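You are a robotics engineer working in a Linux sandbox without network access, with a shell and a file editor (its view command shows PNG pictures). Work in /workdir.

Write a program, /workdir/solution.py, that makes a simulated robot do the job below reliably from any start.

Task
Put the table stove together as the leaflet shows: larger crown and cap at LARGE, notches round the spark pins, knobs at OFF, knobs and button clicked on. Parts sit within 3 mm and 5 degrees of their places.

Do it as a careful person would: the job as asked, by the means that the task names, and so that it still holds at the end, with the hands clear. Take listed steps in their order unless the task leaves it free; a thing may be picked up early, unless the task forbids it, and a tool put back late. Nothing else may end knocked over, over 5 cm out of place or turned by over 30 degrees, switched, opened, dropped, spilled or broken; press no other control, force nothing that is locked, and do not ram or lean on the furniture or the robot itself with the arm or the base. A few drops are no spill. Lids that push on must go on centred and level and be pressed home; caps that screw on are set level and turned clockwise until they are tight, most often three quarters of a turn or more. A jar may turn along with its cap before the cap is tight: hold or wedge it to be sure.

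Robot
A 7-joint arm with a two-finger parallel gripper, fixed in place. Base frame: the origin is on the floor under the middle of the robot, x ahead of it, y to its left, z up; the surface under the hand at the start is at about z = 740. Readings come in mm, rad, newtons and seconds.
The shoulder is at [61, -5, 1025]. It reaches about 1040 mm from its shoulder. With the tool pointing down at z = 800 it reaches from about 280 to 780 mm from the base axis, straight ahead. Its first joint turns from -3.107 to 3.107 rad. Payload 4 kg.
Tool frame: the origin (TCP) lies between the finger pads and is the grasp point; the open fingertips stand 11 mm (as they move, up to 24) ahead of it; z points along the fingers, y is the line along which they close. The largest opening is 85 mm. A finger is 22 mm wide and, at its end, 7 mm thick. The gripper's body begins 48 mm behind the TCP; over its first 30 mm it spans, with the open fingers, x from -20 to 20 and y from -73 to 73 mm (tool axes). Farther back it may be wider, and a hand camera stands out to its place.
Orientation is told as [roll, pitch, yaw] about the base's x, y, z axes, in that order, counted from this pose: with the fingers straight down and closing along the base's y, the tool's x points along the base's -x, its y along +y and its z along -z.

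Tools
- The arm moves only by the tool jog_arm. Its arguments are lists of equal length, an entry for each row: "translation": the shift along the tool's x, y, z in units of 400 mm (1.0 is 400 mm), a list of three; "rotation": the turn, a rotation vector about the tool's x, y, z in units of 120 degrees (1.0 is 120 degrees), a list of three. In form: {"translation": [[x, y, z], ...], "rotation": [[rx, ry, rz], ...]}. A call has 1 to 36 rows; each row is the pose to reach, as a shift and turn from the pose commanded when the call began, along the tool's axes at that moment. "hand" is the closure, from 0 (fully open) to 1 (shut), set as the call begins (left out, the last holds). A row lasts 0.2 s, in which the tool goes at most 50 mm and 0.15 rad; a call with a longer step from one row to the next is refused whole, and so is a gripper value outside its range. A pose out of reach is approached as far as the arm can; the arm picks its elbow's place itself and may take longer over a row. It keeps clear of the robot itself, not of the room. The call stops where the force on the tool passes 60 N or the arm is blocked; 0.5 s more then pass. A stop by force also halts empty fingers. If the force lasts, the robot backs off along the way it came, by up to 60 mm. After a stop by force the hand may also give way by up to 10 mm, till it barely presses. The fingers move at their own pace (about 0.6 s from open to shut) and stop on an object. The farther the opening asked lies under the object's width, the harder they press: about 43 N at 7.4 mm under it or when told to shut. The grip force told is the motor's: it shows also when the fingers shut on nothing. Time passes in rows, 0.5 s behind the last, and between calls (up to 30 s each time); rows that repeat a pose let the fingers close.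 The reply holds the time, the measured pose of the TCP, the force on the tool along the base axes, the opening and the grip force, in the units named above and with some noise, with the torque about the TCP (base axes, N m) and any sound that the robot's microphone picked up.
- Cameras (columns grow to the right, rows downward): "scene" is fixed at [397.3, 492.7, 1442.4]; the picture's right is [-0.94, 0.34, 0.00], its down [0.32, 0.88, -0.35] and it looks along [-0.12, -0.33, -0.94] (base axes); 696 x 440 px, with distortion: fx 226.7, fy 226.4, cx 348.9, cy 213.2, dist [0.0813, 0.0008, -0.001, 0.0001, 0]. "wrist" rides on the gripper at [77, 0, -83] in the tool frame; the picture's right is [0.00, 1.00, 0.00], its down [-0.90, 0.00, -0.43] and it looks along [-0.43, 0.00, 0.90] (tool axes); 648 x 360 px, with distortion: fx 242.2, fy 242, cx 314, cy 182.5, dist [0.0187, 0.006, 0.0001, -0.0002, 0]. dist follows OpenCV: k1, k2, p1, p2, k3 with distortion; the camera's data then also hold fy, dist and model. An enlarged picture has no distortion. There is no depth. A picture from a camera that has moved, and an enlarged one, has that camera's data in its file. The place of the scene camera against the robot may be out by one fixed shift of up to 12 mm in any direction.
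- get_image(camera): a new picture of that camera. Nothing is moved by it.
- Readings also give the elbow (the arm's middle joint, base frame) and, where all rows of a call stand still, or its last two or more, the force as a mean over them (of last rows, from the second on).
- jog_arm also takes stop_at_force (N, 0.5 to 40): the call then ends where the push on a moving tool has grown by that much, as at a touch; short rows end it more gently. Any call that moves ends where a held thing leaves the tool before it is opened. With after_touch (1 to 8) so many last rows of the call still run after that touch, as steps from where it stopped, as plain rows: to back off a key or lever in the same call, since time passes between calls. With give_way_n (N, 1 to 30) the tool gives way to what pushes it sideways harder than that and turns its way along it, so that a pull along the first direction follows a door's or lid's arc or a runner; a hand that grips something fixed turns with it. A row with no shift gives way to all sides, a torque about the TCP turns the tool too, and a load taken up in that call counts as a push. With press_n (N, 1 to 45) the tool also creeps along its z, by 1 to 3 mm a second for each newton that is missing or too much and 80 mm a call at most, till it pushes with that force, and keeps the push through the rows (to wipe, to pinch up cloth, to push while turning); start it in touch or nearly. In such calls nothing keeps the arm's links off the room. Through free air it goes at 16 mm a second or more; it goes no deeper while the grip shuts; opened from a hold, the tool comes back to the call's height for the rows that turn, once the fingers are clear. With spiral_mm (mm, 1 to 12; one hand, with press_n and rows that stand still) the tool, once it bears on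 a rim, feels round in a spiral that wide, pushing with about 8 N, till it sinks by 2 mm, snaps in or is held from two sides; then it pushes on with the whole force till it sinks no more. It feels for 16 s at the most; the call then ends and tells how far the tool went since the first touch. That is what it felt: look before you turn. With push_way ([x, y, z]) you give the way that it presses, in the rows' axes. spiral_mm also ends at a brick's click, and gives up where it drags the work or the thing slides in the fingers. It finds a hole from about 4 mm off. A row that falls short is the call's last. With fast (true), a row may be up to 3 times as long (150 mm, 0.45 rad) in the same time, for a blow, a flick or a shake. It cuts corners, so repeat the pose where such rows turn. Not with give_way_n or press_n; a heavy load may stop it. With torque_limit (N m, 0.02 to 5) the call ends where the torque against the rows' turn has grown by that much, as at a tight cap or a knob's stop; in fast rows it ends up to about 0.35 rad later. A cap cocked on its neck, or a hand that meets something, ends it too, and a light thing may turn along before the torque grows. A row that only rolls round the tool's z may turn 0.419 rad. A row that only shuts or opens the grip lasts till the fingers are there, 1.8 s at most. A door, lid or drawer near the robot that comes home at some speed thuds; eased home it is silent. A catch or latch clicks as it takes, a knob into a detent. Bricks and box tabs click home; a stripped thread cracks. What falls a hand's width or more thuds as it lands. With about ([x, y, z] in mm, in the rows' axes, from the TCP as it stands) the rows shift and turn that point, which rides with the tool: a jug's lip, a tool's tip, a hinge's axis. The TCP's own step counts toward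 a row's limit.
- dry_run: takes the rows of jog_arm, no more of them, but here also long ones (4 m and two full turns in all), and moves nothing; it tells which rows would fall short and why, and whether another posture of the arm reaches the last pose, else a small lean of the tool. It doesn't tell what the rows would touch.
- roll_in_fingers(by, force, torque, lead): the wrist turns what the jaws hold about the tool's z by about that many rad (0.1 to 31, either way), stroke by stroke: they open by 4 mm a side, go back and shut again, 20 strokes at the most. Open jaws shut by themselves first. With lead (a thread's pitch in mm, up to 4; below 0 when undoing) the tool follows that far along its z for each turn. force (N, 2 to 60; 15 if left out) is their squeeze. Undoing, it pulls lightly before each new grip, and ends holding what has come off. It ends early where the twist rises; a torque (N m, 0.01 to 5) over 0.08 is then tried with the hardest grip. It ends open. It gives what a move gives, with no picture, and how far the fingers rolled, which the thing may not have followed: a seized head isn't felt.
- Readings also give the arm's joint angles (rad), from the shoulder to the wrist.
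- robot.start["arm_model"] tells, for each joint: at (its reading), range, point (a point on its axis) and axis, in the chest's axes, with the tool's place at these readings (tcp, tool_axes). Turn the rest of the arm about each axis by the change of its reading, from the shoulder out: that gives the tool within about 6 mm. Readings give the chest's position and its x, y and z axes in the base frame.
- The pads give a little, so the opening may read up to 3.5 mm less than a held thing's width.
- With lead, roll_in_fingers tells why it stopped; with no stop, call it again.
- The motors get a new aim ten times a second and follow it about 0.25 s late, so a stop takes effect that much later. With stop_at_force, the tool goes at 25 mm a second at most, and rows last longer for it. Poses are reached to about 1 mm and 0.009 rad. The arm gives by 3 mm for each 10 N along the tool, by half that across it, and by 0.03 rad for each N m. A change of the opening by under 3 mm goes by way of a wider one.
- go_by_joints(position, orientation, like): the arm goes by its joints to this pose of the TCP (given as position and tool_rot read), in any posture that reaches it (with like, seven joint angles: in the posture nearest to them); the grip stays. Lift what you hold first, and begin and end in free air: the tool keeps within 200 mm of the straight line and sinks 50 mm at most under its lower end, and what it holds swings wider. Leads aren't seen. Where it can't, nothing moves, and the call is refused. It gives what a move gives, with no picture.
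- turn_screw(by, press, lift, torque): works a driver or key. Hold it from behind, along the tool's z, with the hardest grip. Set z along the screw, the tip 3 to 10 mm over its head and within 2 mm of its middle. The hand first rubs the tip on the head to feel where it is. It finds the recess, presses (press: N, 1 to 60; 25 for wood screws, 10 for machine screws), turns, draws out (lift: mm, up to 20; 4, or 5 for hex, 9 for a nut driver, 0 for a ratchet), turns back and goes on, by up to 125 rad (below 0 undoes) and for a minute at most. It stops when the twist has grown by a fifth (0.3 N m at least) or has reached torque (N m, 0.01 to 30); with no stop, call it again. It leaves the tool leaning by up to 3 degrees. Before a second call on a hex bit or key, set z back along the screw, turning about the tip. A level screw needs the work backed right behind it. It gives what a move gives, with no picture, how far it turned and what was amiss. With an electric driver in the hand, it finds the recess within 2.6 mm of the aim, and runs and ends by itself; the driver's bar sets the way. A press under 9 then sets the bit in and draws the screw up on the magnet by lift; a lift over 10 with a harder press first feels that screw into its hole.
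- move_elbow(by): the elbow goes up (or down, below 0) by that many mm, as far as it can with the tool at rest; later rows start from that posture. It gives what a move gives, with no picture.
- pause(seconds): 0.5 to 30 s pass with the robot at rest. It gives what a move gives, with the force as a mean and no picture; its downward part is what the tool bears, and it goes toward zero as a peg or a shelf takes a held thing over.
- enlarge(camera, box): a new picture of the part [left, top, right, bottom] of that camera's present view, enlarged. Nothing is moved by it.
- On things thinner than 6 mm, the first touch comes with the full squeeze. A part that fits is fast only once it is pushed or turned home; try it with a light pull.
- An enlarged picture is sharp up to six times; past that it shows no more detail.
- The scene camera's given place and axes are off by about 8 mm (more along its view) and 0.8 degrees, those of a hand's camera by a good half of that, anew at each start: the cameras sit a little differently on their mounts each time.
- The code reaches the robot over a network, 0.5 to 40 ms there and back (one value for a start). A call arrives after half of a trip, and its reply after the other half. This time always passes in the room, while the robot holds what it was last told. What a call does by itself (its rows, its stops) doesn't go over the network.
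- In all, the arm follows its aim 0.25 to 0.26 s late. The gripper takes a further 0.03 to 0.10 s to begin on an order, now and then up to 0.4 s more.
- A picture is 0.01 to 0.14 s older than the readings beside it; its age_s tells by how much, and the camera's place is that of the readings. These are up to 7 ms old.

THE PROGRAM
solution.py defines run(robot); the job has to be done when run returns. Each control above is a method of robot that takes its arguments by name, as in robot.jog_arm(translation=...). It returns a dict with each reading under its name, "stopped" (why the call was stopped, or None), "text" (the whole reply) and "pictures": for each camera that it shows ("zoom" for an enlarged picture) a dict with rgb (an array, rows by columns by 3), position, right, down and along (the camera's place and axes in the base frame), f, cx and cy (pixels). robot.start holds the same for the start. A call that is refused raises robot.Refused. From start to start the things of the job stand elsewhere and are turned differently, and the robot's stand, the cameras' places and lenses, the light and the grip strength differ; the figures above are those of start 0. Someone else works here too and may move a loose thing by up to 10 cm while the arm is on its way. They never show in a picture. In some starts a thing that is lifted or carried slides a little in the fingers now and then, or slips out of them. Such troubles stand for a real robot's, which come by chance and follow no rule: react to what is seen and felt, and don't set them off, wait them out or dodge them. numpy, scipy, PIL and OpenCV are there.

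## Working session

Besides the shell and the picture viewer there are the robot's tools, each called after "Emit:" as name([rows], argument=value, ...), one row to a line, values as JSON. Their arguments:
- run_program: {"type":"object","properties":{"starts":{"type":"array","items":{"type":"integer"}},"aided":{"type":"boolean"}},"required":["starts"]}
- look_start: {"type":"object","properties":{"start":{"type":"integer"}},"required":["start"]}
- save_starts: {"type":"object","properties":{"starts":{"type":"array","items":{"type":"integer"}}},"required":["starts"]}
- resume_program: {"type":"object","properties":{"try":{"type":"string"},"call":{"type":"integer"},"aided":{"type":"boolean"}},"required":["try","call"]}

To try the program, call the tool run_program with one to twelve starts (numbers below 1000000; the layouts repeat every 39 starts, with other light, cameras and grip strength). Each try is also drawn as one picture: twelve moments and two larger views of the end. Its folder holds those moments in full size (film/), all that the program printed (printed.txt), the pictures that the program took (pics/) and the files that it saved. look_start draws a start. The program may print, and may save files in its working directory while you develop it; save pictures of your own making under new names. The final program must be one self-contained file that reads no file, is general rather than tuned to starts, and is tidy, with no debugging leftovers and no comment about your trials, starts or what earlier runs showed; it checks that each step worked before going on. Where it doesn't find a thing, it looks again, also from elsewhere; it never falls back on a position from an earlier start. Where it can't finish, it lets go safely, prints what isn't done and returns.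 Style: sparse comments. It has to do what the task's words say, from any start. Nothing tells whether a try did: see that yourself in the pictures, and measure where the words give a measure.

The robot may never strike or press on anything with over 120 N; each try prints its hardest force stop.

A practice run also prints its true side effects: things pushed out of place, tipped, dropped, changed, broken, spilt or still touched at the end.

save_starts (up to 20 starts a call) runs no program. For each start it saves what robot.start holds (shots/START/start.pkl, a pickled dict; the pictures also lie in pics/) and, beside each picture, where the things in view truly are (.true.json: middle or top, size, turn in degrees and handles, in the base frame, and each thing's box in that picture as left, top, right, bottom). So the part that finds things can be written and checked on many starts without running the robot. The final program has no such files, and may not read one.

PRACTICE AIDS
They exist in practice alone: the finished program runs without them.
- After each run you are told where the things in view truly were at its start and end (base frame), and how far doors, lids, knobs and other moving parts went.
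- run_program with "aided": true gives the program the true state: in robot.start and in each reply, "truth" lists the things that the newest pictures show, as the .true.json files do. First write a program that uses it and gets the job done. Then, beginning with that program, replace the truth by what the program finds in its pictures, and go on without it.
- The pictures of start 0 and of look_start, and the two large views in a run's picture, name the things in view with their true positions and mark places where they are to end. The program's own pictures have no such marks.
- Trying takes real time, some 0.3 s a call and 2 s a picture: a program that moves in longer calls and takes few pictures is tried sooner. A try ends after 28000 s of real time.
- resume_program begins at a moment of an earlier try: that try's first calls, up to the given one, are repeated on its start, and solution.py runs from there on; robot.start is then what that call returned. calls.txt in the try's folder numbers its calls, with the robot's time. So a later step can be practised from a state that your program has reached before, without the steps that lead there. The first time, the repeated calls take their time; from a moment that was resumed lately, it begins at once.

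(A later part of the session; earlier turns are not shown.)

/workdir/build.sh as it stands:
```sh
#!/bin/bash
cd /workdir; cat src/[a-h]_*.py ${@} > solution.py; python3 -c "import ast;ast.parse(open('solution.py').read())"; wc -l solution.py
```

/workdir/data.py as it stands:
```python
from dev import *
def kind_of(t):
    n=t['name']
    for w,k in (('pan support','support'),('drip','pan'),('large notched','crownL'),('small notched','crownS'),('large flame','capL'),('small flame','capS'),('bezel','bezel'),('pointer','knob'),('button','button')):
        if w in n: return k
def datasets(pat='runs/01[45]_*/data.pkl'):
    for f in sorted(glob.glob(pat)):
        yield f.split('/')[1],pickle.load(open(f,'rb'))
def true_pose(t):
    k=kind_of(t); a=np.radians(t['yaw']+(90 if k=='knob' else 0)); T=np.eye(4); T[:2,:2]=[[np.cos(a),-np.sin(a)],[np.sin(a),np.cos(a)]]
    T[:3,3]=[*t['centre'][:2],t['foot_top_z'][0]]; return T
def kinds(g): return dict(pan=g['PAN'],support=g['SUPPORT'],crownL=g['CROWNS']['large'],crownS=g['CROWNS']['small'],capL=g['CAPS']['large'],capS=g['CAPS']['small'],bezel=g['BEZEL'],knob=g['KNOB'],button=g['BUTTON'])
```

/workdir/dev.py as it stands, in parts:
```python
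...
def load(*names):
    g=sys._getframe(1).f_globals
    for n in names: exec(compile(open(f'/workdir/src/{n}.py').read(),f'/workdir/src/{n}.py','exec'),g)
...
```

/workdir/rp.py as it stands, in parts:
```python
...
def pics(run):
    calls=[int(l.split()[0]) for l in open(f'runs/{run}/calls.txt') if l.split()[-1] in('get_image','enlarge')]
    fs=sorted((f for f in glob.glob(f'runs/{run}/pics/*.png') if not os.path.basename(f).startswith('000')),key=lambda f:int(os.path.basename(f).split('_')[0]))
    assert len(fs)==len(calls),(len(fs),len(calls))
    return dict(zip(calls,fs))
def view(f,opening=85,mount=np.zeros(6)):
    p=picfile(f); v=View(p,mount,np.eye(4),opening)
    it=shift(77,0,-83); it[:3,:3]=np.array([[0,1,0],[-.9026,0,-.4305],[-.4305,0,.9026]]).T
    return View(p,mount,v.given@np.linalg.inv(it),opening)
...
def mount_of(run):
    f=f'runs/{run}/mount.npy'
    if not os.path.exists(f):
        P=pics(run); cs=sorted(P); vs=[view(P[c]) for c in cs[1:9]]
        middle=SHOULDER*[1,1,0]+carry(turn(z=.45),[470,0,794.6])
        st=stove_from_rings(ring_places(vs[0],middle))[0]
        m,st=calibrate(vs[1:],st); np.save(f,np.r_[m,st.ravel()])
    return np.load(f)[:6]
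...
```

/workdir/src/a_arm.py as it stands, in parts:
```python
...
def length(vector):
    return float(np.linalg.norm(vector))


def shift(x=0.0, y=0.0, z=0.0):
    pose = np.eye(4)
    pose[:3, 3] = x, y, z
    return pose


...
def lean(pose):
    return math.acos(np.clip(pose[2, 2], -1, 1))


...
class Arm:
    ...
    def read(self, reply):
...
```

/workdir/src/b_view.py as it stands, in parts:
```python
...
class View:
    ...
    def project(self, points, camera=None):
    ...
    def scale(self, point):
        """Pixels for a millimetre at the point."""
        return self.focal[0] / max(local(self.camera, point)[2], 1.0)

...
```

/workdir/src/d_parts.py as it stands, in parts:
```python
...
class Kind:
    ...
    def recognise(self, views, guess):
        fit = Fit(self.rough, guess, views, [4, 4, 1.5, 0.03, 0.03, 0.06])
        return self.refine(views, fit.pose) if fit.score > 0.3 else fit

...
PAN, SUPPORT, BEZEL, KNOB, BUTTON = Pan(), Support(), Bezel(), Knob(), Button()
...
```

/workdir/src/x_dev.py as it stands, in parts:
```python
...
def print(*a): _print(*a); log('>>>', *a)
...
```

Emit:
run_program(starts=[176,182,187], aided=true)

```text
start 176: the program ran to its end; ended at 227 s after 149 calls; force stops 0; side effects: none; picture: runs/046_start176/film.png
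truly, at the start (base frame, mm): table stove middle [413.0, 315.0, 780.0], turned -47.0 degrees; drip pan middle [34.0, 546.0, 751.0], turned -44.0 degrees; large notched crown middle [319.0, 709.0, 750.0], turned -30.0 degrees; large flame cap middle [223.0, 544.0, 750.0], turned -45.0 degrees; square pan support middle [151.0, 684.0, 767.0], turned -45.0 degrees; knob bezel middle [166.0, 477.0, 753.0], turned -45.0 degrees; drip pan middle [668.0, -92.0, 751.0], turned -45.0 degrees; small notched crown middle [761.0, 276.0, 750.0], turned 101.0 degrees; small flame cap middle [639.0, 123.0, 750.0], turned -45.0 degrees; square pan support middle [779.0, 51.0, 767.0], turned -45.0 degrees; knob bezel middle [572.0, 66.0, 753.0], turned -45.0 degrees; pointer knob middle [118.0, 429.0, 756.0], turned -75.0 degrees; pointer knob middle [509.0, 12.0, 756.0], turned 20.0 degrees; spark button middle [567.0, -22.0, 751.0], turned 26.0 degrees; small burner tray middle [688.0, 34.0, 745.0], turned -45.0 degrees
truly, at the end (base frame, mm): table stove middle [413.0, 315.0, 780.0], turned -47.0 degrees; drip pan middle [352.0, 408.0, 802.0], turned -45.0 degrees; large notched crown middle [352.0, 409.0, 813.0], turned -136.0 degrees; large flame cap middle [223.0, 544.0, 750.0], turned -45.0 degrees; square pan support middle [151.0, 684.0, 767.0], turned -45.0 degrees; knob bezel middle [166.0, 477.0, 753.0], turned -45.0 degrees; drip pan middle [502.0, 248.0, 802.0], turned -53.0 degrees; small notched crown middle [503.0, 248.0, 813.0], turned -137.0 degrees; small flame cap middle [639.0, 123.0, 750.0], turned -45.0 degrees; square pan support middle [779.0, 51.0, 767.0], turned -45.0 degrees; knob bezel middle [572.0, 66.0, 753.0], turned -45.0 degrees; pointer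 knob middle [118.0, 429.0, 756.0], turned -75.0 degrees; pointer knob middle [509.0, 12.0, 756.0], turned 20.0 degrees; spark button middle [567.0, -22.0, 751.0], turned 26.0 degrees; stove leaflet middle [591.0, 511.0, 873.0], turned -46.0 degrees; small burner tray middle [688.0, 34.0, 745.0], turned -45.0 degrees
Trying again: the large crown does not sit right.
Stopped: done. Not in place: large cap, small cap, pan support, pan support, knob bezel, knob bezel, knob, knob, spark button.

start 182: the program ran to its end; ended at 174 s after 122 calls; force stops 0; side effects: none; picture: runs/046_start182/film.png
truly, at the start (base frame, mm): table stove middle [402.0, 370.0, 780.0], turned -45.0 degrees; drip pan middle [60.0, 609.0, 751.0], turned 41.0 degrees; large notched crown middle [368.0, 762.0, 750.0], turned 59.0 degrees; large flame cap middle [244.0, 636.0, 750.0], turned 156.0 degrees; square pan support middle [151.0, 755.0, 767.0], turned -45.0 degrees; knob bezel middle [166.0, 548.0, 753.0], turned -45.0 degrees; drip pan middle [672.0, -21.0, 751.0], turned -45.0 degrees; small notched crown middle [751.0, 347.0, 750.0], turned -20.0 degrees; small flame cap middle [681.0, 260.0, 750.0], turned -64.0 degrees; square pan support middle [783.0, 123.0, 767.0], turned -45.0 degrees; knob bezel middle [576.0, 138.0, 753.0], turned -45.0 degrees; pointer knob middle [103.0, 496.0, 756.0], turned 8.0 degrees; pointer knob middle [509.0, 75.0, 756.0], turned -106.0 degrees; spark button middle [620.0, 101.0, 751.0], turned 46.0 degrees; small burner tray middle [693.0, 106.0, 745.0], turned -45.0 degrees; stove leaflet middle [609.0, 621.0, 873.0], turned -42.0 degrees
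truly, at the end (base frame, mm): table stove middle [402.0, 370.0, 780.0], turned -45.0 degrees; drip pan middle [339.0, 462.0, 802.0], turned 26.0 degrees; large notched crown middle [339.0, 462.0, 813.0], turned -137.0 degrees; large flame cap middle [244.0, 636.0, 750.0], turned 156.0 degrees; square pan support middle [151.0, 755.0, 767.0], turned -45.0 degrees; knob bezel middle [166.0, 548.0, 753.0], turned -45.0 degrees; drip pan middle [493.0, 306.0, 802.0], turned -6.0 degrees; small notched crown middle [494.0, 306.0, 813.0], turned -136.0 degrees; small flame cap middle [681.0, 260.0, 750.0], turned -64.0 degrees; square pan support middle [783.0, 123.0, 767.0], turned -45.0 degrees; knob bezel middle [576.0, 138.0, 753.0], turned -45.0 degrees; pointer knob middle [103.0, 496.0, 756.0], turned 8.0 degrees; pointer knob middle [509.0, 75.0, 756.0], turned -106.0 degrees; spark button middle [620.0, 101.0, 751.0], turned 46.0 degrees; stove leaflet middle [609.0, 621.0, 873.0], turned -42.0 degrees; small burner tray middle [693.0, 106.0, 745.0], turned -45.0 degrees
Stopped: done. Not in place: large cap, small cap, pan support, pan support, knob bezel, knob bezel, knob, knob, spark button.

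start 187: the program ran to its end; ended at 182 s after 130 calls; force stops 0; side effects: none; picture: runs/046_start187/film.png
truly, at the start (base frame, mm): table stove middle [375.0, 417.0, 780.0], turned -45.0 degrees; drip pan middle [3.0, 656.0, 751.0], turned 31.0 degrees; large notched crown middle [264.0, 684.0, 754.0], turned 136.0 degrees; large flame cap middle [188.0, 651.0, 750.0], turned -45.0 degrees; square pan support middle [116.0, 791.0, 767.0], turned -45.0 degrees; knob bezel middle [131.0, 583.0, 753.0], turned -45.0 degrees; drip pan middle [637.0, 15.0, 751.0], turned -45.0 degrees; small notched crown middle [711.0, 374.0, 750.0], turned 87.0 degrees; small flame cap middle [672.0, 258.0, 750.0], turned -21.0 degrees; square pan support middle [804.0, 125.0, 766.0], turned 130.0 degrees; knob bezel middle [541.0, 173.0, 753.0], turned -45.0 degrees; pointer knob middle [11.0, 509.0, 752.0], turned -52.0 degrees; pointer knob middle [511.0, 71.0, 756.0], turned -57.0 degrees; spark button middle [595.0, 131.0, 751.0], turned 140.0 degrees; small burner tray middle [657.0, 141.0, 745.0], turned -45.0 degrees
truly, at the end (base frame, mm): table stove middle [375.0, 417.0, 780.0], turned -45.0 degrees; drip pan middle [311.0, 510.0, 802.0], turned 25.0 degrees; large notched crown middle [311.0, 508.0, 813.0], turned -135.0 degrees; large flame cap middle [188.0, 651.0, 750.0], turned -45.0 degrees; square pan support middle [116.0, 791.0, 767.0], turned -45.0 degrees; knob bezel middle [131.0, 583.0, 753.0], turned -45.0 degrees; drip pan middle [466.0, 353.0, 802.0], turned -2.0 degrees; small notched crown middle [467.0, 354.0, 813.0], turned -135.0 degrees; small flame cap middle [672.0, 258.0, 750.0], turned -21.0 degrees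; square pan support middle [804.0, 126.0, 766.0], turned 130.0 degrees; knob bezel middle [541.0, 173.0, 753.0], turned -45.0 degrees; pointer knob middle [11.0, 509.0, 752.0], turned -52.0 degrees; pointer knob middle [511.0, 71.0, 756.0], turned -57.0 degrees; spark button middle [595.0, 131.0, 751.0], turned 140.0 degrees; stove leaflet middle [573.0, 624.0, 873.0], turned -51.0 degrees; small burner tray middle [657.0, 141.0, 745.0], turned -45.0 degrees
Stopped: done. Not in place: large cap, small cap, pan support, pan support, knob bezel, knob bezel, knob, knob, spark button.
```

```bash
cd /workdir && for f in runs/046_*/log.txt; do echo $f; grep "^down .* crown\|^home .* crown\|spiral_mm\|looks_seated.*crown\|>>>" $f | cut -c1-150; done
```

```text
runs/046_start176/log.txt
down large crown [-1.2  0.6  7.1  0.1  0.2  0.1] True [ 0.6  0.2 -0.1]
  100 jog {'translation': 4, 'press_n': 12, 'spiral_mm': 3} [350.5 415.  827.7] [ 1.21  0.88  0.29  1.3  -0.04  1.24  0.67] [-0.6  1.1  0.4] 57.2 22.7
home large crown True [ 0.3 -1.1 -4.3 -0.4 -0.8  0.5] []
103 looks_seated<is_seated large crown score 0.97 sight 1.00 swell 0.2 [-0.2  0.  -0.1  0.1 -0.1 -4. ] [351.7 408.1 803.1] lean 0.1 TRUE d=[0.7 0.1 0.
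>>> UNSEATED large crown
>>> Trying again: the large crown does not sit right.
>>> search large crown level
down large crown [ 0.7 -1.2 -0.5 -0.1 -0.2  0.1] False [-1.3 -0.8  2.7]
home large crown True [-1.5 -0.2 -0.5 -0.1 -0.2  0.1] []
130 looks_seated<is_seated large crown score 0.96 sight 1.00 swell 0.2 [-0.6  0.6 -0.1  0.1 -0.1  0.2] [352.3 407.9 803. ] lean 0.1 TRUE d=[ 0.3 -1.1 
>>> high way 141
down small crown [ 1.1 -1.  -0.3 -0.1  0.  -0.1] False [-1.   1.7  2.8]
home small crown True [-1.1  0.  -0.3 -0.1  0.  -0.1] []
148 looks_seated<is_seated small crown score 0.96 sight 1.00 swell 0.2 [-0.2  0.8  0.1  0.  -0.1 -0.2] [503.1 247.5 803.2] lean 0.1 TRUE d=[ 0.1 -0.5 
>>> Stopped: done. Not in place: large cap, small cap, pan support, pan support, knob bezel, knob bezel, knob, knob, spark button.
runs/046_start182/log.txt
>>> high way 91
down large crown [ 1.1 -0.9  6.2 -0.  -0.1 -0.1] True [-1.8 -1.5  0.6]
  98 jog {'translation': 4, 'press_n': 12, 'spiral_mm': 3} [350.4 462.8 828.6] [ 0.49  1.29 -0.99  0.87  0.43  1.61  2.06] [-0.4 -0.6 -0.3] 57.7 20.7 
home large crown True [ 0.7  0.6 -1.1 -0.3  0.2 -0.2] []
101 looks_seated<is_seated large crown score 0.99 sight 1.00 swell 0.2 [ 0.2  0.7 -0.2 -0.1 -0.2 -1.1] [339.2 462.2 802.4] lean 0.3 TRUE d=[ 0.3  0.2 
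down small crown [ 1.2 -0.6 -0.1 -0.  -0.1 -0.2] True [-1.5 -0.6  0.5]
home small crown True [-1.   0.5 -0.1 -0.  -0.1 -0.2] []
121 looks_seated<is_seated small crown score 0.96 sight 1.00 swell 0.2 [-1.1  0.7 -0.   0.  -0.2 -0.2] [494.3 306.  802.6] lean 0.2 TRUE d=[ 0.3  0.1 
>>> Stopped: done. Not in place: large cap, small cap, pan support, pan support, knob bezel, knob bezel, knob, knob, spark button.
runs/046_start187/log.txt
down large crown [ 0.9 -0.6  5.5  0.1 -0.4 -0.1] True [-0.9 -1.2 -0.2]
  104 jog {'translation': 4, 'press_n': 12, 'spiral_mm': 3} [311.  508.  835.9] [ 1.09  0.78 -0.02  1.39  0.    0.94  0.03] [0.1 0.4 0.1] 57.6 32.7 st
home large crown True [-0.5  0.9 -0.2 -0.4  1.7 -0.1] []
107 looks_seated<is_seated large crown score 0.96 sight 1.00 swell 0.0 [-0.3  0.1  0.3 -0.   0.1 -0.3] [310.9 509.5 802.9] lean 0.1 TRUE d=[-0.1  1.5 
>>> high way 118
down small crown [ 1.2  0.1  6.2 -0.1  0.1 -0.1] True [ 0.7 -1.1  0.2]
  125 jog {'translation': 4, 'press_n': 12, 'spiral_mm': 3} [473.6 356.6 832.2] [ 0.64  0.99 -0.09  1.01  0.    1.44 -0.27] [-0.4  0.6 -0.9] 49.6 33.0
home small crown True [-0.7  1.2  0.2  0.1 -0.3  0.1] []
129 looks_seated<is_seated small crown score 0.97 sight 1.00 swell 0.1 [ 0.  -0.2 -0.6 -0.1 -0.1  0.1] [466.2 354.2 802. ] lean 0.1 TRUE d=[-0.8  0.2 
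>>> Stopped: done. Not in place: large cap, small cap, pan support, pan support, knob bezel, knob bezel, knob, knob, spark button.
```

```bash
cd /workdir && ./build.sh && python3 lint.py; awk 'length > 120' solution.py | wc -l; rm -rf old/src_047; cp -r src old/src_047
```

```text
2011 solution.py
unused local find_sheet row 1154
unused def run
unused local turned_as_seen view 872
0
```

Emit:
run_program(starts=[188,189,190,191,192,193,194,195,196,197,198,199])

```text
start 188: the program ran to its end; ended at 529 s after 389 calls; force stops 0; side effects: none; picture: runs/047_start188/film.png
truly, at the start (base frame, mm): table stove middle [560.0, 130.0, 780.0], turned -90.0 degrees; drip pan middle [476.0, 583.0, 751.0], turned -92.0 degrees; large notched crown middle [672.0, 429.0, 754.0], turned 86.0 degrees; large flame cap middle [593.0, 427.0, 750.0], turned -90.0 degrees; square pan support middle [641.0, 577.0, 767.0], turned -90.0 degrees; knob bezel middle [505.0, 420.0, 753.0], turned -90.0 degrees; drip pan middle [461.0, -340.0, 751.0], turned -90.0 degrees; small notched crown middle [782.0, -209.0, 750.0], turned -4.0 degrees; small flame cap middle [593.0, -167.0, 750.0], turned -90.0 degrees; square pan support middle [630.0, -359.0, 766.0], turned -91.0 degrees; knob bezel middle [505.0, -160.0, 753.0], turned -90.0 degrees; pointer knob middle [373.0, 263.0, 752.0], turned -42.0 degrees; pointer knob middle [420.0, -135.0, 756.0], turned 80.0 degrees; spark button middle [450.0, -206.0, 751.0], turned -3.0 degrees
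truly, at the end (base frame, mm): table stove middle [560.0, 130.0, 780.0], turned -90.0 degrees; drip pan middle [580.0, 241.0, 802.0], turned -102.0 degrees; large notched crown middle [580.0, 241.0, 813.0], turned 180.0 degrees; large flame cap middle [581.0, 241.0, 825.0], turned -130.0 degrees; square pan support middle [579.0, 241.0, 818.0], turned -90.0 degrees; knob bezel middle [452.0, 241.0, 797.0], turned -150.0 degrees; drip pan middle [580.0, 21.0, 802.0], turned -160.0 degrees; small notched crown middle [580.0, 21.0, 813.0], turned -180.0 degrees; small flame cap middle [580.0, 21.0, 825.0], turned -40.0 degrees; square pan support middle [580.0, 21.0, 818.0], turned -90.0 degrees; knob bezel middle [453.0, 21.0, 797.0], turned 0.0 degrees; pointer knob middle [453.0, 240.0, 813.0], turned -90.0 degrees; pointer knob middle [453.0, 20.0, 813.0], turned -91.0 degrees; spark button middle [453.0, 130.0, 805.0], turned 44.0 degrees
Trying again: the small crown is not between the fingers.
The stove is put together.

start 189: the program ran to its end; ended at 470 s after 345 calls; force stops 0; side effects: none; picture: runs/047_start189/film.png
truly, at the start (base frame, mm): table stove middle [339.0, 382.0, 780.0], turned -45.0 degrees; drip pan middle [-19.0, 607.0, 751.0], turned -90.0 degrees; large notched crown middle [237.0, 705.0, 754.0], turned -139.0 degrees; large flame cap middle [153.0, 613.0, 750.0], turned -48.0 degrees; square pan support middle [88.0, 757.0, 767.0], turned -48.0 degrees; knob bezel middle [92.0, 549.0, 753.0], turned -48.0 degrees; drip pan middle [602.0, -21.0, 751.0], turned -45.0 degrees; small notched crown middle [688.0, 325.0, 750.0], turned 165.0 degrees; small flame cap middle [588.0, 193.0, 750.0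], turned 24.0 degrees; square pan support middle [713.0, 123.0, 767.0], turned -45.0 degrees; knob bezel middle [506.0, 138.0, 753.0], turned -45.0 degrees; pointer knob middle [74.0, 388.0, 752.0], turned 179.0 degrees; pointer knob middle [447.0, 115.0, 756.0], turned 103.0 degrees; spark button middle [499.0, 64.0, 751.0], turned 133.0 degrees; stove leaflet middle [544.0, 583.0, 873.0], turned -42.0 degrees
truly, at the end (base frame, mm): table stove middle [339.0, 382.0, 780.0], turned -45.0 degrees; drip pan middle [275.0, 474.0, 802.0], turned -125.0 degrees; large notched crown middle [275.0, 474.0, 813.0], turned -135.0 degrees; large flame cap middle [275.0, 474.0, 825.0], turned -82.0 degrees; square pan support middle [275.0, 474.0, 818.0], turned -45.0 degrees; knob bezel middle [341.0, 229.0, 797.0], turned -51.0 degrees; drip pan middle [431.0, 318.0, 802.0], turned -2.0 degrees; small notched crown middle [431.0, 318.0, 813.0], turned -135.0 degrees; small flame cap middle [431.0, 319.0, 825.0], turned 58.0 degrees; square pan support middle [431.0, 319.0, 818.0], turned -45.0 degrees; knob bezel middle [186.0, 384.0, 797.0], turned 40.0 degrees; pointer knob middle [186.0, 384.0, 813.0], turned -45.0 degrees; pointer knob middle [342.0, 228.0, 813.0], turned -44.0 degrees; spark button middle [264.0, 306.0, 805.0], turned 159.0 degrees; stove leaflet middle [544.0, 583.0, 873.0], turned -42.0 degrees
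The stove is put together.

start 190: the program ran to its end; ended at 530 s after 373 calls; force stops 0; side effects: none; picture: runs/047_start190/film.png
truly, at the start (base frame, mm): table stove middle [460.0, -20.0, 780.0], turned -90.0 degrees; drip pan middle [353.0, 467.0, 751.0], turned 150.0 degrees; large notched crown middle [693.0, 243.0, 750.0], turned 32.0 degrees; large flame cap middle [586.0, 258.0, 750.0], turned 121.0 degrees; square pan support middle [541.0, 427.0, 767.0], turned -90.0 degrees; knob bezel middle [405.0, 270.0, 753.0], turned -90.0 degrees; drip pan middle [371.0, -487.0, 751.0], turned -91.0 degrees; small notched crown middle [592.0, -289.0, 754.0], turned -31.0 degrees; small flame cap middle [506.0, -316.0, 750.0], turned -91.0 degrees; square pan support middle [546.0, -558.0, 766.0], turned 17.0 degrees; knob bezel middle [418.0, -308.0, 753.0], turned -91.0 degrees; pointer knob middle [420.0, 330.0, 756.0], turned 2.0 degrees; pointer knob middle [270.0, -320.0, 752.0], turned 141.0 degrees; spark button middle [274.0, -479.0, 747.0], turned -6.0 degrees; large burner tray middle [465.0, 375.0, 745.0], turned -90.0 degrees; stove leaflet middle [738.0, -30.0, 873.0], turned -89.0 degrees
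truly, at the end (base frame, mm): table stove middle [460.0, -20.0, 780.0], turned -90.0 degrees; drip pan middle [480.0, 91.0, 802.0], turned 60.0 degrees; large notched crown middle [480.0, 91.0, 813.0], turned 180.0 degrees; large flame cap middle [481.0, 91.0, 825.0], turned 24.0 degrees; square pan support middle [480.0, 91.0, 818.0], turned -90.0 degrees; knob bezel middle [354.0, 90.0, 797.0], turned -120.0 degrees; drip pan middle [480.0, -129.0, 802.0], turned -3.0 degrees; small notched crown middle [481.0, -129.0, 813.0], turned -180.0 degrees; small flame cap middle [480.0, -129.0, 825.0], turned -59.0 degrees; square pan support middle [480.0, -129.0, 818.0], turned 0.0 degrees; knob bezel middle [353.0, -129.0, 797.0], turned -21.0 degrees; pointer knob middle [353.0, 90.0, 813.0], turned -90.0 degrees; pointer knob middle [353.0, -130.0, 813.0], turned -89.0 degrees; spark button middle [353.0, -20.0, 805.0], turned 5.0 degrees; stove leaflet middle [738.0, -30.0, 873.0], turned -89.0 degrees
Trying again: the large cap slipped out of the fingers.
The stove is put together.

start 191: the program ran to its end; ended at 476 s after 349 calls; force stops 0; side effects: none; picture: runs/047_start191/film.png
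truly, at the start (base frame, mm): table stove middle [293.0, 411.0, 780.0], turned -46.0 degrees; drip pan middle [-77.0, 658.0, 751.0], turned 43.0 degrees; large notched crown middle [211.0, 726.0, 754.0], turned 44.0 degrees; large flame cap middle [134.0, 673.0, 750.0], turned 116.0 degrees; square pan support middle [45.0, 791.0, 767.0], turned -45.0 degrees; knob bezel middle [60.0, 583.0, 753.0], turned -45.0 degrees; drip pan middle [549.0, 23.0, 751.0], turned 11.0 degrees; small notched crown middle [588.0, 322.0, 754.0], turned 16.0 degrees; small flame cap middle [537.0, 231.0, 750.0], turned -45.0 degrees; square pan support middle [677.0, 158.0, 767.0], turned -45.0 degrees; knob bezel middle [470.0, 173.0, 753.0], turned -45.0 degrees; pointer knob middle [-23.0, 470.0, 752.0], turned -55.0 degrees; pointer knob middle [394.0, 130.0, 756.0], turned -141.0 degrees; spark button middle [382.0, 52.0, 747.0], turned -156.0 degrees
truly, at the end (base frame, mm): table stove middle [293.0, 411.0, 780.0], turned -46.0 degrees; drip pan middle [231.0, 503.0, 802.0], turned -33.0 degrees; large notched crown middle [230.0, 504.0, 813.0], turned -136.0 degrees; large flame cap middle [230.0, 505.0, 825.0], turned 79.0 degrees; square pan support middle [230.0, 505.0, 818.0], turned -46.0 degrees; knob bezel middle [294.0, 258.0, 797.0], turned -130.0 degrees; drip pan middle [384.0, 346.0, 802.0], turned 16.0 degrees; small notched crown middle [384.0, 346.0, 813.0], turned -136.0 degrees; small flame cap middle [383.0, 346.0, 825.0], turned -1.0 degrees; square pan support middle [384.0, 348.0, 818.0], turned -46.0 degrees; knob bezel middle [140.0, 415.0, 797.0], turned 40.0 degrees; pointer knob middle [139.0, 415.0, 813.0], turned -45.0 degrees; pointer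 knob middle [293.0, 258.0, 813.0], turned -46.0 degrees; spark button middle [216.0, 337.0, 805.0], turned -110.0 degrees
The stove is put together.

start 192: the program ran to its end; ended at 461 s after 341 calls; force stops 0; side effects: none; picture: runs/047_start192/film.png
truly, at the start (base frame, mm): table stove middle [315.0, 440.0, 780.0], turned -45.0 degrees; drip pan middle [-63.0, 715.0, 751.0], turned -45.0 degrees; large notched crown middle [235.0, 780.0, 754.0], turned -31.0 degrees; large flame cap middle [153.0, 686.0, 750.0], turned -45.0 degrees; square pan support middle [81.0, 826.0, 767.0], turned -45.0 degrees; knob bezel middle [95.0, 619.0, 753.0], turned -45.0 degrees; drip pan middle [593.0, 53.0, 751.0], turned -46.0 degrees; small notched crown middle [659.0, 442.0, 750.0], turned -125.0 degrees; small flame cap middle [581.0, 264.0, 750.0], turned 68.0 degrees; square pan support middle [706.0, 195.0, 767.0], turned -46.0 degrees; knob bezel middle [499.0, 212.0, 753.0], turned -46.0 degrees; pointer knob middle [-24.0, 532.0, 752.0], turned 104.0 degrees; pointer knob middle [447.0, 146.0, 756.0], turned 45.0 degrees; spark button middle [555.0, 188.0, 751.0], turned -143.0 degrees; small burner tray middle [615.0, 179.0, 745.0], turned -46.0 degrees
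truly, at the end (base frame, mm): table stove middle [315.0, 440.0, 780.0], turned -45.0 degrees; drip pan middle [251.0, 531.0, 802.0], turned -91.0 degrees; large notched crown middle [252.0, 531.0, 813.0], turned -135.0 degrees; large flame cap middle [253.0, 531.0, 825.0], turned -69.0 degrees; square pan support middle [252.0, 532.0, 818.0], turned -45.0 degrees; knob bezel middle [317.0, 286.0, 797.0], turned -60.0 degrees; drip pan middle [407.0, 375.0, 802.0], turned -3.0 degrees; small notched crown middle [406.0, 375.0, 813.0], turned -135.0 degrees; small flame cap middle [406.0, 374.0, 825.0], turned 113.0 degrees; square pan support middle [406.0, 376.0, 818.0], turned -45.0 degrees; knob bezel middle [162.0, 443.0, 797.0], turned 39.0 degrees; pointer knob middle [161.0, 443.0, 813.0], turned -45.0 degrees; pointer knob middle [316.0, 286.0, 813.0], turned -45.0 degrees; spark button middle [239.0, 364.0, 805.0], turned -98.0 degrees
The stove is put together.

start 193: the program ran to its end; ended at 572 s after 411 calls; force stops 0; side effects: none; picture: runs/047_start193/film.png
truly, at the start (base frame, mm): table stove middle [415.0, 30.0, 780.0], turned -89.0 degrees; drip pan middle [289.0, 513.0, 751.0], turned -14.0 degrees; large notched crown middle [530.0, 319.0, 754.0], turned 160.0 degrees; large flame cap middle [425.0, 328.0, 750.0], turned -89.0 degrees; square pan support middle [485.0, 542.0, 766.0], turned 82.0 degrees; knob bezel middle [338.0, 319.0, 753.0], turned -89.0 degrees; drip pan middle [311.0, -440.0, 751.0], turned -90.0 degrees; small notched crown middle [631.0, -255.0, 750.0], turned 151.0 degrees; small flame cap middle [443.0, -267.0, 750.0], turned -90.0 degrees; square pan support middle [498.0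, -476.0, 766.0], turned -83.0 degrees; knob bezel middle [355.0, -260.0, 753.0], turned -90.0 degrees; pointer knob middle [226.0, 131.0, 752.0], turned -4.0 degrees; pointer knob middle [277.0, -277.0, 756.0], turned -142.0 degrees; spark button middle [339.0, -342.0, 751.0], turned -60.0 degrees; stove leaflet middle [763.0, 25.0, 873.0], turned -80.0 degrees; large burner tray middle [396.0, 425.0, 745.0], turned -89.0 degrees
truly, at the end (base frame, mm): table stove middle [415.0, 30.0, 780.0], turned -89.0 degrees; drip pan middle [433.0, 140.0, 802.0], turned -71.0 degrees; large notched crown middle [433.0, 140.0, 813.0], turned -179.0 degrees; large flame cap middle [434.0, 139.0, 825.0], turned -128.0 degrees; square pan support middle [433.0, 141.0, 818.0], turned 1.0 degrees; knob bezel middle [306.0, 137.0, 797.0], turned -118.0 degrees; drip pan middle [438.0, -80.0, 802.0], turned -40.0 degrees; small notched crown middle [438.0, -80.0, 813.0], turned -179.0 degrees; small flame cap middle [437.0, -81.0, 825.0], turned -48.0 degrees; square pan support middle [438.0, -79.0, 818.0], turned 1.0 degrees; knob bezel middle [311.0, -83.0, 797.0], turned 52.0 degrees; pointer knob middle [306.0, 138.0, 813.0], turned -89.0 degrees; pointer knob middle [311.0, -82.0, 813.0], turned -89.0 degrees; spark button middle [308.0, 28.0, 805.0], turned -17.0 degrees; stove leaflet middle [763.0, 25.0, 873.0], turned -80.0 degrees
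Trying again: the large crown is not between the fingers.
Trying again: the arm was stopped on its way: stopped in row 7: the held thing left the tool; the commanded pose is now the measured one.
The stove is put together.

start 194: the program ran to its end; ended at 455 s after 338 calls; force stops 0; side effects: none; picture: runs/047_start194/film.png
truly, at the start (base frame, mm): table stove middle [443.0, -24.0, 780.0], turned -90.0 degrees; drip pan middle [361.0, 374.0, 751.0], turned -164.0 degrees; large notched crown middle [585.0, 277.0, 754.0], turned 145.0 degrees; large flame cap middle [493.0, 277.0, 750.0], turned -90.0 degrees; square pan support middle [541.0, 427.0, 767.0], turned -90.0 degrees; knob bezel middle [405.0, 270.0, 753.0], turned -90.0 degrees; drip pan middle [361.0, -490.0, 751.0], turned -90.0 degrees; small notched crown middle [600.0, -301.0, 754.0], turned -71.0 degrees; small flame cap middle [493.0, -317.0, 750.0], turned -90.0 degrees; square pan support middle [541.0, -467.0, 767.0], turned -90.0 degrees; knob bezel middle [405.0, -310.0, 753.0], turned -90.0 degrees; pointer knob middle [267.0, 88.0, 752.0], turned -8.0 degrees; pointer knob middle [337.0, -310.0, 756.0], turned -60.0 degrees; spark button middle [347.0, -359.0, 751.0], turned -135.0 degrees; small burner tray middle [465.0, -415.0, 745.0], turned -90.0 degrees
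truly, at the end (base frame, mm): table stove middle [443.0, -24.0, 780.0], turned -90.0 degrees; drip pan middle [462.0, 87.0, 802.0], turned 156.0 degrees; large notched crown middle [462.0, 87.0, 813.0], turned -180.0 degrees; large flame cap middle [463.0, 88.0, 825.0], turned -139.0 degrees; square pan support middle [462.0, 86.0, 818.0], turned -90.0 degrees; knob bezel middle [335.0, 86.0, 797.0], turned -160.0 degrees; drip pan middle [463.0, -134.0, 802.0], turned -42.0 degrees; small notched crown middle [463.0, -133.0, 813.0], turned 180.0 degrees; small flame cap middle [464.0, -133.0, 825.0], turned -58.0 degrees; square pan support middle [463.0, -134.0, 818.0], turned -90.0 degrees; knob bezel middle [336.0, -134.0, 797.0], turned -30.0 degrees; pointer knob middle [336.0, 86.0, 813.0], turned -90.0 degrees; pointer knob middle [336.0, -134.0, 813.0], turned -90.0 degrees; spark button middle [336.0, -24.0, 805.0], turned -86.0 degrees; stove leaflet middle [804.0, 1.0, 873.0], turned -80.0 degrees
The stove is put together.

start 195: the program ran to its end; ended at 485 s after 358 calls; force stops 0; side effects: none; picture: runs/047_start195/film.png
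truly, at the start (base frame, mm): table stove middle [445.0, 84.0, 780.0], turned -89.0 degrees; drip pan middle [361.0, 550.0, 751.0], turned -90.0 degrees; large notched crown middle [698.0, 349.0, 750.0], turned -27.0 degrees; large flame cap middle [493.0, 377.0, 750.0], turned -90.0 degrees; square pan support middle [541.0, 527.0, 767.0], turned -90.0 degrees; knob bezel middle [405.0, 370.0, 753.0], turned -90.0 degrees; drip pan middle [352.0, -405.0, 751.0], turned 39.0 degrees; small notched crown middle [673.0, -226.0, 750.0], turned 169.0 degrees; small flame cap middle [539.0, -224.0, 750.0], turned -122.0 degrees; square pan support middle [540.0, -364.0, 767.0], turned -89.0 degrees; knob bezel middle [403.0, -208.0, 753.0], turned -89.0 degrees; pointer knob middle [410.0, 433.0, 756.0], turned -148.0 degrees; pointer knob middle [344.0, -210.0, 756.0], turned 75.0 degrees; spark button middle [414.0, -276.0, 751.0], turned 110.0 degrees; stove leaflet middle [774.0, 68.0, 873.0], turned -85.0 degrees; large burner tray middle [465.0, 475.0, 745.0], turned -90.0 degrees
truly, at the end (base frame, mm): table stove middle [445.0, 84.0, 780.0], turned -89.0 degrees; drip pan middle [465.0, 193.0, 802.0], turned 170.0 degrees; large notched crown middle [464.0, 193.0, 813.0], turned -179.0 degrees; large flame cap middle [464.0, 194.0, 825.0], turned -140.0 degrees; square pan support middle [463.0, 193.0, 818.0], turned -89.0 degrees; knob bezel middle [337.0, 192.0, 797.0], turned -149.0 degrees; drip pan middle [467.0, -26.0, 802.0], turned 93.0 degrees; small notched crown middle [466.0, -26.0, 813.0], turned -179.0 degrees; small flame cap middle [467.0, -26.0, 825.0], turned -70.0 degrees; square pan support middle [467.0, -26.0, 818.0], turned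 -89.0 degrees; knob bezel middle [339.0, -28.0, 797.0], turned -99.0 degrees; pointer knob middle [337.0, 192.0, 813.0], turned -89.0 degrees; pointer knob middle [340.0, -28.0, 813.0], turned -89.0 degrees; spark button middle [338.0, 82.0, 805.0], turned 168.0 degrees; stove leaflet middle [774.0, 68.0, 873.0], turned -85.0 degrees
Trying again: the large cap slipped out of the fingers.
The stove is put together.

start 196: the program ran to its end; ended at 530 s after 368 calls; force stops 0; side effects: none; picture: runs/047_start196/film.png
truly, at the start (base frame, mm): table stove middle [478.0, 81.0, 780.0], turned -90.0 degrees; drip pan middle [361.0, 550.0, 751.0], turned -90.0 degrees; large notched crown middle [620.0, 362.0, 754.0], turned -165.0 degrees; large flame cap middle [493.0, 377.0, 750.0], turned -90.0 degrees; square pan support middle [541.0, 527.0, 767.0], turned -90.0 degrees; knob bezel middle [405.0, 370.0, 753.0], turned -90.0 degrees; drip pan middle [349.0, -394.0, 751.0], turned -150.0 degrees; small notched crown middle [668.0, -224.0, 750.0], turned 8.0 degrees; small flame cap middle [490.0, -194.0, 750.0], turned 142.0 degrees; square pan support middle [553.0, -443.0, 766.0], turned -178.0 degrees; knob bezel middle [405.0, -210.0, 753.0], turned -90.0 degrees; pointer knob middle [333.0, 415.0, 756.0], turned 65.0 degrees; pointer knob middle [324.0, -207.0, 756.0], turned 19.0 degrees; spark button middle [311.0, -278.0, 751.0], turned -164.0 degrees; stove leaflet middle [736.0, 99.0, 873.0], turned -89.0 degrees
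truly, at the end (base frame, mm): table stove middle [478.0, 81.0, 780.0], turned -90.0 degrees; drip pan middle [498.0, 192.0, 802.0], turned 172.0 degrees; large notched crown middle [498.0, 192.0, 813.0], turned 180.0 degrees; large flame cap middle [499.0, 192.0, 825.0], turned -120.0 degrees; square pan support middle [497.0, 191.0, 818.0], turned -90.0 degrees; knob bezel middle [370.0, 190.0, 797.0], turned -149.0 degrees; drip pan middle [499.0, -28.0, 802.0], turned -99.0 degrees; small notched crown middle [499.0, -29.0, 813.0], turned -180.0 degrees; small flame cap middle [499.0, -29.0, 825.0], turned -128.0 degrees; square pan support middle [499.0, -29.0, 818.0], turned -180.0 degrees; knob bezel middle [371.0, -29.0, 797.0], turned -50.0 degrees; pointer knob middle [370.0, 191.0, 813.0], turned -90.0 degrees; pointer knob middle [371.0, -29.0, 813.0], turned -90.0 degrees; spark button middle [371.0, 81.0, 805.0], turned -153.0 degrees; stove leaflet middle [736.0, 99.0, 873.0], turned -89.0 degrees
Trying again: the knob is not between the fingers.
The stove is put together.

start 197: the program ran to its end; ended at 453 s after 340 calls; force stops 0; side effects: none; picture: runs/047_start197/film.png
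truly, at the start (base frame, mm): table stove middle [460.0, 30.0, 780.0], turned -90.0 degrees; drip pan middle [373.0, 509.0, 751.0], turned -178.0 degrees; large notched crown middle [585.0, 327.0, 754.0], turned 145.0 degrees; large flame cap middle [493.0, 327.0, 750.0], turned -90.0 degrees; square pan support middle [541.0, 477.0, 767.0], turned -90.0 degrees; knob bezel middle [405.0, 320.0, 753.0], turned -90.0 degrees; drip pan middle [361.0, -440.0, 751.0], turned -90.0 degrees; small notched crown middle [590.0, -236.0, 754.0], turned 28.0 degrees; small flame cap middle [493.0, -267.0, 750.0], turned -90.0 degrees; square pan support middle [541.0, -417.0, 767.0], turned -90.0 degrees; knob bezel middle [405.0, -260.0, 753.0], turned -90.0 degrees; pointer knob middle [346.0, 383.0, 756.0], turned 61.0 degrees; pointer knob middle [328.0, -276.0, 756.0], turned -50.0 degrees; spark button middle [412.0, -348.0, 751.0], turned 157.0 degrees; stove leaflet middle [807.0, -41.0, 873.0], turned -92.0 degrees; small burner tray middle [465.0, -365.0, 745.0], turned -90.0 degrees
truly, at the end (base frame, mm): table stove middle [460.0, 30.0, 780.0], turned -90.0 degrees; drip pan middle [479.0, 140.0, 802.0], turned 130.0 degrees; large notched crown middle [481.0, 140.0, 813.0], turned 180.0 degrees; large flame cap middle [481.0, 141.0, 825.0], turned -129.0 degrees; square pan support middle [481.0, 140.0, 818.0], turned -90.0 degrees; knob bezel middle [353.0, 141.0, 797.0], turned -149.0 degrees; drip pan middle [479.0, -80.0, 802.0], turned -39.0 degrees; small notched crown middle [480.0, -80.0, 813.0], turned -180.0 degrees; small flame cap middle [480.0, -81.0, 825.0], turned -48.0 degrees; square pan support middle [481.0, -80.0, 818.0], turned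 -90.0 degrees; knob bezel middle [353.0, -80.0, 797.0], turned -20.0 degrees; pointer knob middle [353.0, 140.0, 813.0], turned -89.0 degrees; pointer knob middle [353.0, -80.0, 813.0], turned -90.0 degrees; spark button middle [353.0, 30.0, 805.0], turned -153.0 degrees; stove leaflet middle [807.0, -41.0, 873.0], turned -92.0 degrees
The stove is put together.

start 198: the program ran to its end; ended at 478 s after 347 calls; force stops 0; side effects: none; picture: runs/047_start198/film.png
truly, at the start (base frame, mm): table stove middle [460.0, -21.0, 780.0], turned -91.0 degrees; drip pan middle [361.0, 450.0, 751.0], turned -90.0 degrees; large notched crown middle [722.0, 277.0, 750.0], turned -146.0 degrees; large flame cap middle [477.0, 258.0, 750.0], turned -164.0 degrees; square pan support middle [552.0, 507.0, 766.0], turned -103.0 degrees; knob bezel middle [405.0, 270.0, 753.0], turned -90.0 degrees; drip pan middle [361.0, -490.0, 751.0], turned -90.0 degrees; small notched crown middle [577.0, -289.0, 754.0], turned 10.0 degrees; small flame cap middle [493.0, -317.0, 750.0], turned -90.0 degrees; square pan support middle [541.0, -515.0, 766.0], turned -74.0 degrees; knob bezel middle [405.0, -310.0, 753.0], turned -90.0 degrees; pointer knob middle [420.0, 330.0, 756.0], turned -120.0 degrees; pointer knob middle [342.0, -321.0, 756.0], turned -116.0 degrees; spark button middle [418.0, -354.0, 751.0], turned 156.0 degrees; small burner tray middle [465.0, -415.0, 745.0], turned -90.0 degrees
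truly, at the end (base frame, mm): table stove middle [460.0, -21.0, 780.0], turned -91.0 degrees; drip pan middle [482.0, 89.0, 802.0], turned -140.0 degrees; large notched crown middle [483.0, 89.0, 813.0], turned -179.0 degrees; large flame cap middle [483.0, 89.0, 825.0], turned 95.0 degrees; square pan support middle [482.0, 88.0, 818.0], turned -92.0 degrees; knob bezel middle [356.0, 91.0, 797.0], turned -161.0 degrees; drip pan middle [477.0, -132.0, 802.0], turned -32.0 degrees; small notched crown middle [477.0, -131.0, 813.0], turned 179.0 degrees; small flame cap middle [477.0, -131.0, 825.0], turned -60.0 degrees; square pan support middle [477.0, -132.0, 818.0], turned -1.0 degrees; knob bezel middle [351.0, -128.0, 797.0], turned -62.0 degrees; pointer knob middle [356.0, 92.0, 813.0], turned -91.0 degrees; pointer knob middle [351.0, -128.0, 813.0], turned -92.0 degrees; spark button middle [353.0, -18.0, 805.0], turned -161.0 degrees; stove leaflet middle [779.0, -116.0, 873.0], turned -88.0 degrees
The stove is put together.

start 199: the program ran to its end; ended at 474 s after 343 calls; force stops 0; side effects: none; picture: runs/047_start199/film.png
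truly, at the start (base frame, mm): table stove middle [410.0, 80.0, 780.0], turned -90.0 degrees; drip pan middle [304.0, 475.0, 751.0], turned 91.0 degrees; large notched crown middle [636.0, 385.0, 750.0], turned 154.0 degrees; large flame cap middle [443.0, 377.0, 750.0], turned -90.0 degrees; square pan support middle [491.0, 527.0, 767.0], turned -90.0 degrees; knob bezel middle [355.0, 370.0, 753.0], turned -90.0 degrees; drip pan middle [311.0, -390.0, 751.0], turned -90.0 degrees; small notched crown middle [626.0, -177.0, 750.0], turned -34.0 degrees; small flame cap middle [447.0, -194.0, 750.0], turned 138.0 degrees; square pan support middle [491.0, -367.0, 767.0], turned -90.0 degrees; knob bezel middle [355.0, -210.0, 753.0], turned -90.0 degrees; pointer knob middle [293.0, 378.0, 756.0], turned -67.0 degrees; pointer knob middle [299.0, -219.0, 756.0], turned 118.0 degrees; spark button middle [380.0, -297.0, 751.0], turned -137.0 degrees; stove leaflet middle [760.0, 110.0, 873.0], turned -86.0 degrees
truly, at the end (base frame, mm): table stove middle [410.0, 80.0, 780.0], turned -90.0 degrees; drip pan middle [429.0, 190.0, 802.0], turned 41.0 degrees; large notched crown middle [429.0, 190.0, 813.0], turned 180.0 degrees; large flame cap middle [429.0, 190.0, 825.0], turned -119.0 degrees; square pan support middle [430.0, 190.0, 818.0], turned -90.0 degrees; knob bezel middle [302.0, 190.0, 797.0], turned -50.0 degrees; drip pan middle [429.0, -31.0, 802.0], turned 72.0 degrees; small notched crown middle [430.0, -30.0, 813.0], turned 180.0 degrees; small flame cap middle [429.0, -30.0, 825.0], turned -133.0 degrees; square pan support middle [429.0, -30.0, 818.0], turned -90.0 degrees; knob bezel middle [302.0, -30.0, 797.0], turned -100.0 degrees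; pointer knob middle [303.0, 190.0, 813.0], turned -90.0 degrees; pointer knob middle [303.0, -30.0, 813.0], turned -90.0 degrees; spark button middle [303.0, 80.0, 805.0], turned -90.0 degrees; stove leaflet middle [760.0, 110.0, 873.0], turned -86.0 degrees
The stove is put together.
```

```bash
cd /workdir && cat > meas.py <<'E'
import numpy as np,sys
# per line: start | stove x y yaw | then x y z yaw for pan crown cap support (large), the same (small), 2 bezels, 2 knobs, button
def check(text):
    for l in text.strip().split('\n'):
        n=np.array(l.replace('|',' ').replace(';',' ').split(),float); s,(x,y,a),p=int(n[0]),n[1:4],n[4:].reshape(13,4)
        best=None
        for da in np.arange(-.5,.51,.1):   # the stove's turn is told in whole degrees
            t=np.radians(a+da); R=np.array([[np.cos(t),-np.sin(t)],[np.sin(t),np.cos(t)]]); q=(p[:,:2]-[x,y])@R
            want=np.array([[-110,20]]*4+[[110,20]]*4+[[110*np.sign(q[k,0]),-107] for k in range(8,12)]+[[0,-107]])
            z=np.array([802,813,825,818]*2+[797,797,813,813,805])
            e=np.sqrt(((q-want)**2).sum(1)+(p[:,2]-z)**2)
            if best is None or (e**2).sum()<(best**2).sum(): best=e
        w=lambda d,per:abs((d+per/2)%per-per/2)
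        ang=[w(p[k,3]-a+90,360) for k in (1,5)]+[w(p[k,3]-a,90) for k in (3,7)]+[w(p[k,3]-a,360) for k in (10,11)]
        print(s,'worst mm %.1f'%best.max(),'worst deg %.0f'%max(ang),'OK' if best.max()<3 and max(ang)<5 else 'FAIL')
if __name__=='__main__': check(sys.stdin.read())
E
python3 meas.py <<'E'
188|560 130 -90|580 241 802 0;580 241 813 180;581 241 825 0;579 241 818 -90;580 21 802 0;580 21 813 -180;580 21 825 0;580 21 818 -90;452 241 797 0;453 21 797 0;453 240 813 -90;453 20 813 -91;453 130 805 0
189|339 382 -45|275 474 802 0;275 474 813 -135;275 474 825 0;275 474 818 -45;431 318 802 0;431 318 813 -135;431 319 825 0;431 319 818 -45;341 229 797 0;186 384 797 0;186 384 813 -45;342 228 813 -44;264 306 805 0
190|460 -20 -90|480 91 802 0;480 91 813 180;481 91 825 0;480 91 818 -90;480 -129 802 0;481 -129 813 -180;480 -129 825 0;480 -129 818 0;354 90 797 0;353 -129 797 0;353 90 813 -90;353 -130 813 -89;353 -20 805 0
191|293 411 -46|231 503 802 0;230 504 813 -136;230 505 825 0;230 505 818 -46;384 346 802 0;384 346 813 -136;383 346 825 0;384 348 818 -46;294 258 797 0;140 415 797 0;139 415 813 -45;293 258 813 -46;216 337 805 0
192|315 440 -45|251 531 802 0;252 531 813 -135;253 531 825 0;252 532 818 -45;407 375 802 0;406 375 813 -135;406 374 825 0;406 376 818 -45;317 286 797 0;162 443 797 0;161 443 813 -45;316 286 813 -45;239 364 805 0
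193|415 30 -89|433 140 802 0;433 140 813 -179;434 139 825 0;433 141 818 1;438 -80 802 0;438 -80 813 -179;437 -81 825 0;438 -79 818 1;306 137 797 0;311 -83 797 0;306 138 813 -89;311 -82 813 -89;308 28 805 0
194|443 -24 -90|462 87 802 0;462 87 813 -180;463 88 825 0;462 86 818 -90;463 -134 802 0;463 -133 813 180;464 -133 825 0;463 -134 818 -90;335 86 797 0;336 -134 797 0;336 86 813 -90;336 -134 813 -90;336 -24 805 0
195|445 84 -89|465 193 802 0;464 193 813 -179;464 194 825 0;463 193 818 -89;467 -26 802 0;466 -26 813 -179;467 -26 825 0;467 -26 818 -89;337 192 797 0;339 -28 797 0;337 192 813 -89;340 -28 813 -89;338 82 805 0
196|478 81 -90|498 192 802 0;498 192 813 180;499 192 825 0;497 191 818 -90;499 -28 802 0;499 -29 813 -180;499 -29 825 0;499 -29 818 -180;370 190 797 0;371 -29 797 0;370 191 813 -90;371 -29 813 -90;371 81 805 0
197|460 30 -90|479 140 802 0;481 140 813 180;481 141 825 0;481 140 818 -90;479 -80 802 0;480 -80 813 -180;480 -81 825 0;481 -80 818 -90;353 141 797 0;353 -80 797 0;353 140 813 -89;353 -80 813 -90;353 30 805 0
198|460 -21 -91|482 89 802 0;483 89 813 -179;483 89 825 0;482 88 818 -92;477 -132 802 0;477 -131 813 179;477 -131 825 0;477 -132 818 -1;356 91 797 0;351 -128 797 0;356 92 813 -91;351 -128 813 -92;353 -18 805 0
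199|410 80 -90|429 190 802 0;429 190 813 180;429 190 825 0;430 190 818 -90;429 -31 802 0;430 -30 813 180;429 -30 825 0;429 -30 818 -90;302 190 797 0;302 -30 797 0;303 190 813 -90;303 -30 813 -90;303 80 805 0
E
cat > t79.py <<'E'
from rp import *
for run in ('047_start189','047_start191','047_start192'):
    P=pics(run); m=mount_of(run); s=int(run[-3:])%39
    T={tuple(t['centre']) for f in glob.glob(f'shots/{s}/pics/*.true.json') for t in (lambda d:d if isinstance(d,list) else d['things'])(json.load(open(f))) if 'bezel' in t['name']}
    for c in sorted(P):
        if 18<c<50 and 'zoom' in P[c]:
            v=view(P[c],85,m)
            for t in T:
                px=v.project(np.array(t))
                if length(px-v.size/2)<90 and v.scale(np.array(t))>2.5:
                    f=BEZEL.recognise([v],shift(*t[:2],t[2]-2.4)); print(run,c,t,round(f.score,2),f.pose[:3,3],round(lean(f.pose),2))
E
python3 t79.py; python3 - <<'E'
import cv2
im=cv2.imread('/workdir/runs/047_start197/film/'+sorted(__import__('os').listdir('/workdir/runs/047_start197/film'))[0]); print(im.shape)
E
ls pics v | head -40 | tr '\n' ' '; ls runs/00[0-9]_* -d | head -3
```

```text
188 worst mm 1.4 worst deg 1 OK
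189 worst mm 0.8 worst deg 1 OK
190 worst mm 1.4 worst deg 1 OK
191 worst mm 1.8 worst deg 1 OK
192 worst mm 2.0 worst deg 0 OK
193 worst mm 1.9 worst deg 0 OK
194 worst mm 2.0 worst deg 0 OK
195 worst mm 2.0 worst deg 0 OK
196 worst mm 1.7 worst deg 0 OK
197 worst mm 1.3 worst deg 1 OK
198 worst mm 0.9 worst deg 2 OK
199 worst mm 1.4 worst deg 0 OK
047_start189 24 (506.0, 138.0, 753.0) 0.67 [509.74 139.43 756.54] 0.1
047_start189 38 (92.0, 549.0, 753.0) 0.97 [ 91.85 549.45 750.33] 0.0
047_start191 23 (470.0, 173.0, 753.0) 0.86 [470.19 173.25 750.78] 0.01
047_start191 36 (60.0, 583.0, 753.0) 0.77 [ 60.32 582.92 750.8 ] 0.01
047_start192 24 (499.0, 212.0, 753.0) 0.67 [503.03 212.33 757.05] 0.09
047_start192 40 (95.0, 619.0, 753.0) 0.7 [ 93.23 618.56 754.26] 0.1
(400, 640, 3)
pics:  v: a.png a.txt b.png b.txt bz.png cal0.pkl cal22.pkl cal37.pkl cal6.pkl d_22_10.0.jpg d_22_10.1.jpg d_22_10.2.jpg d_22_10.3.jpg d_22_10.4.jpg d_22_10.5.jpg d_22_10.7.jpg d_22_10.8.jpg d_22_11.0.jpg d_22_11.1.jpg d_22_11.2.jpg d_22_11.3.jpg d_22_11.4.jpg d_22_11.5.jpg d_22_22.0.jpg d_22_22.1.jpg d_22_22.2.jpg d_22_22.3.jpg d_22_22.4.jpg d_22_22.5.jpg d_22_22.6.jpg d_22_22.7.jpg d_22_5.0.jpg d_22_5.1.jpg d_22_5.2.jpg d_22_5.3.jpg d_22_5.4.jpg d_22_5.5.jpg runs/002_start1
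runs/004_start0
runs/005_start0
```

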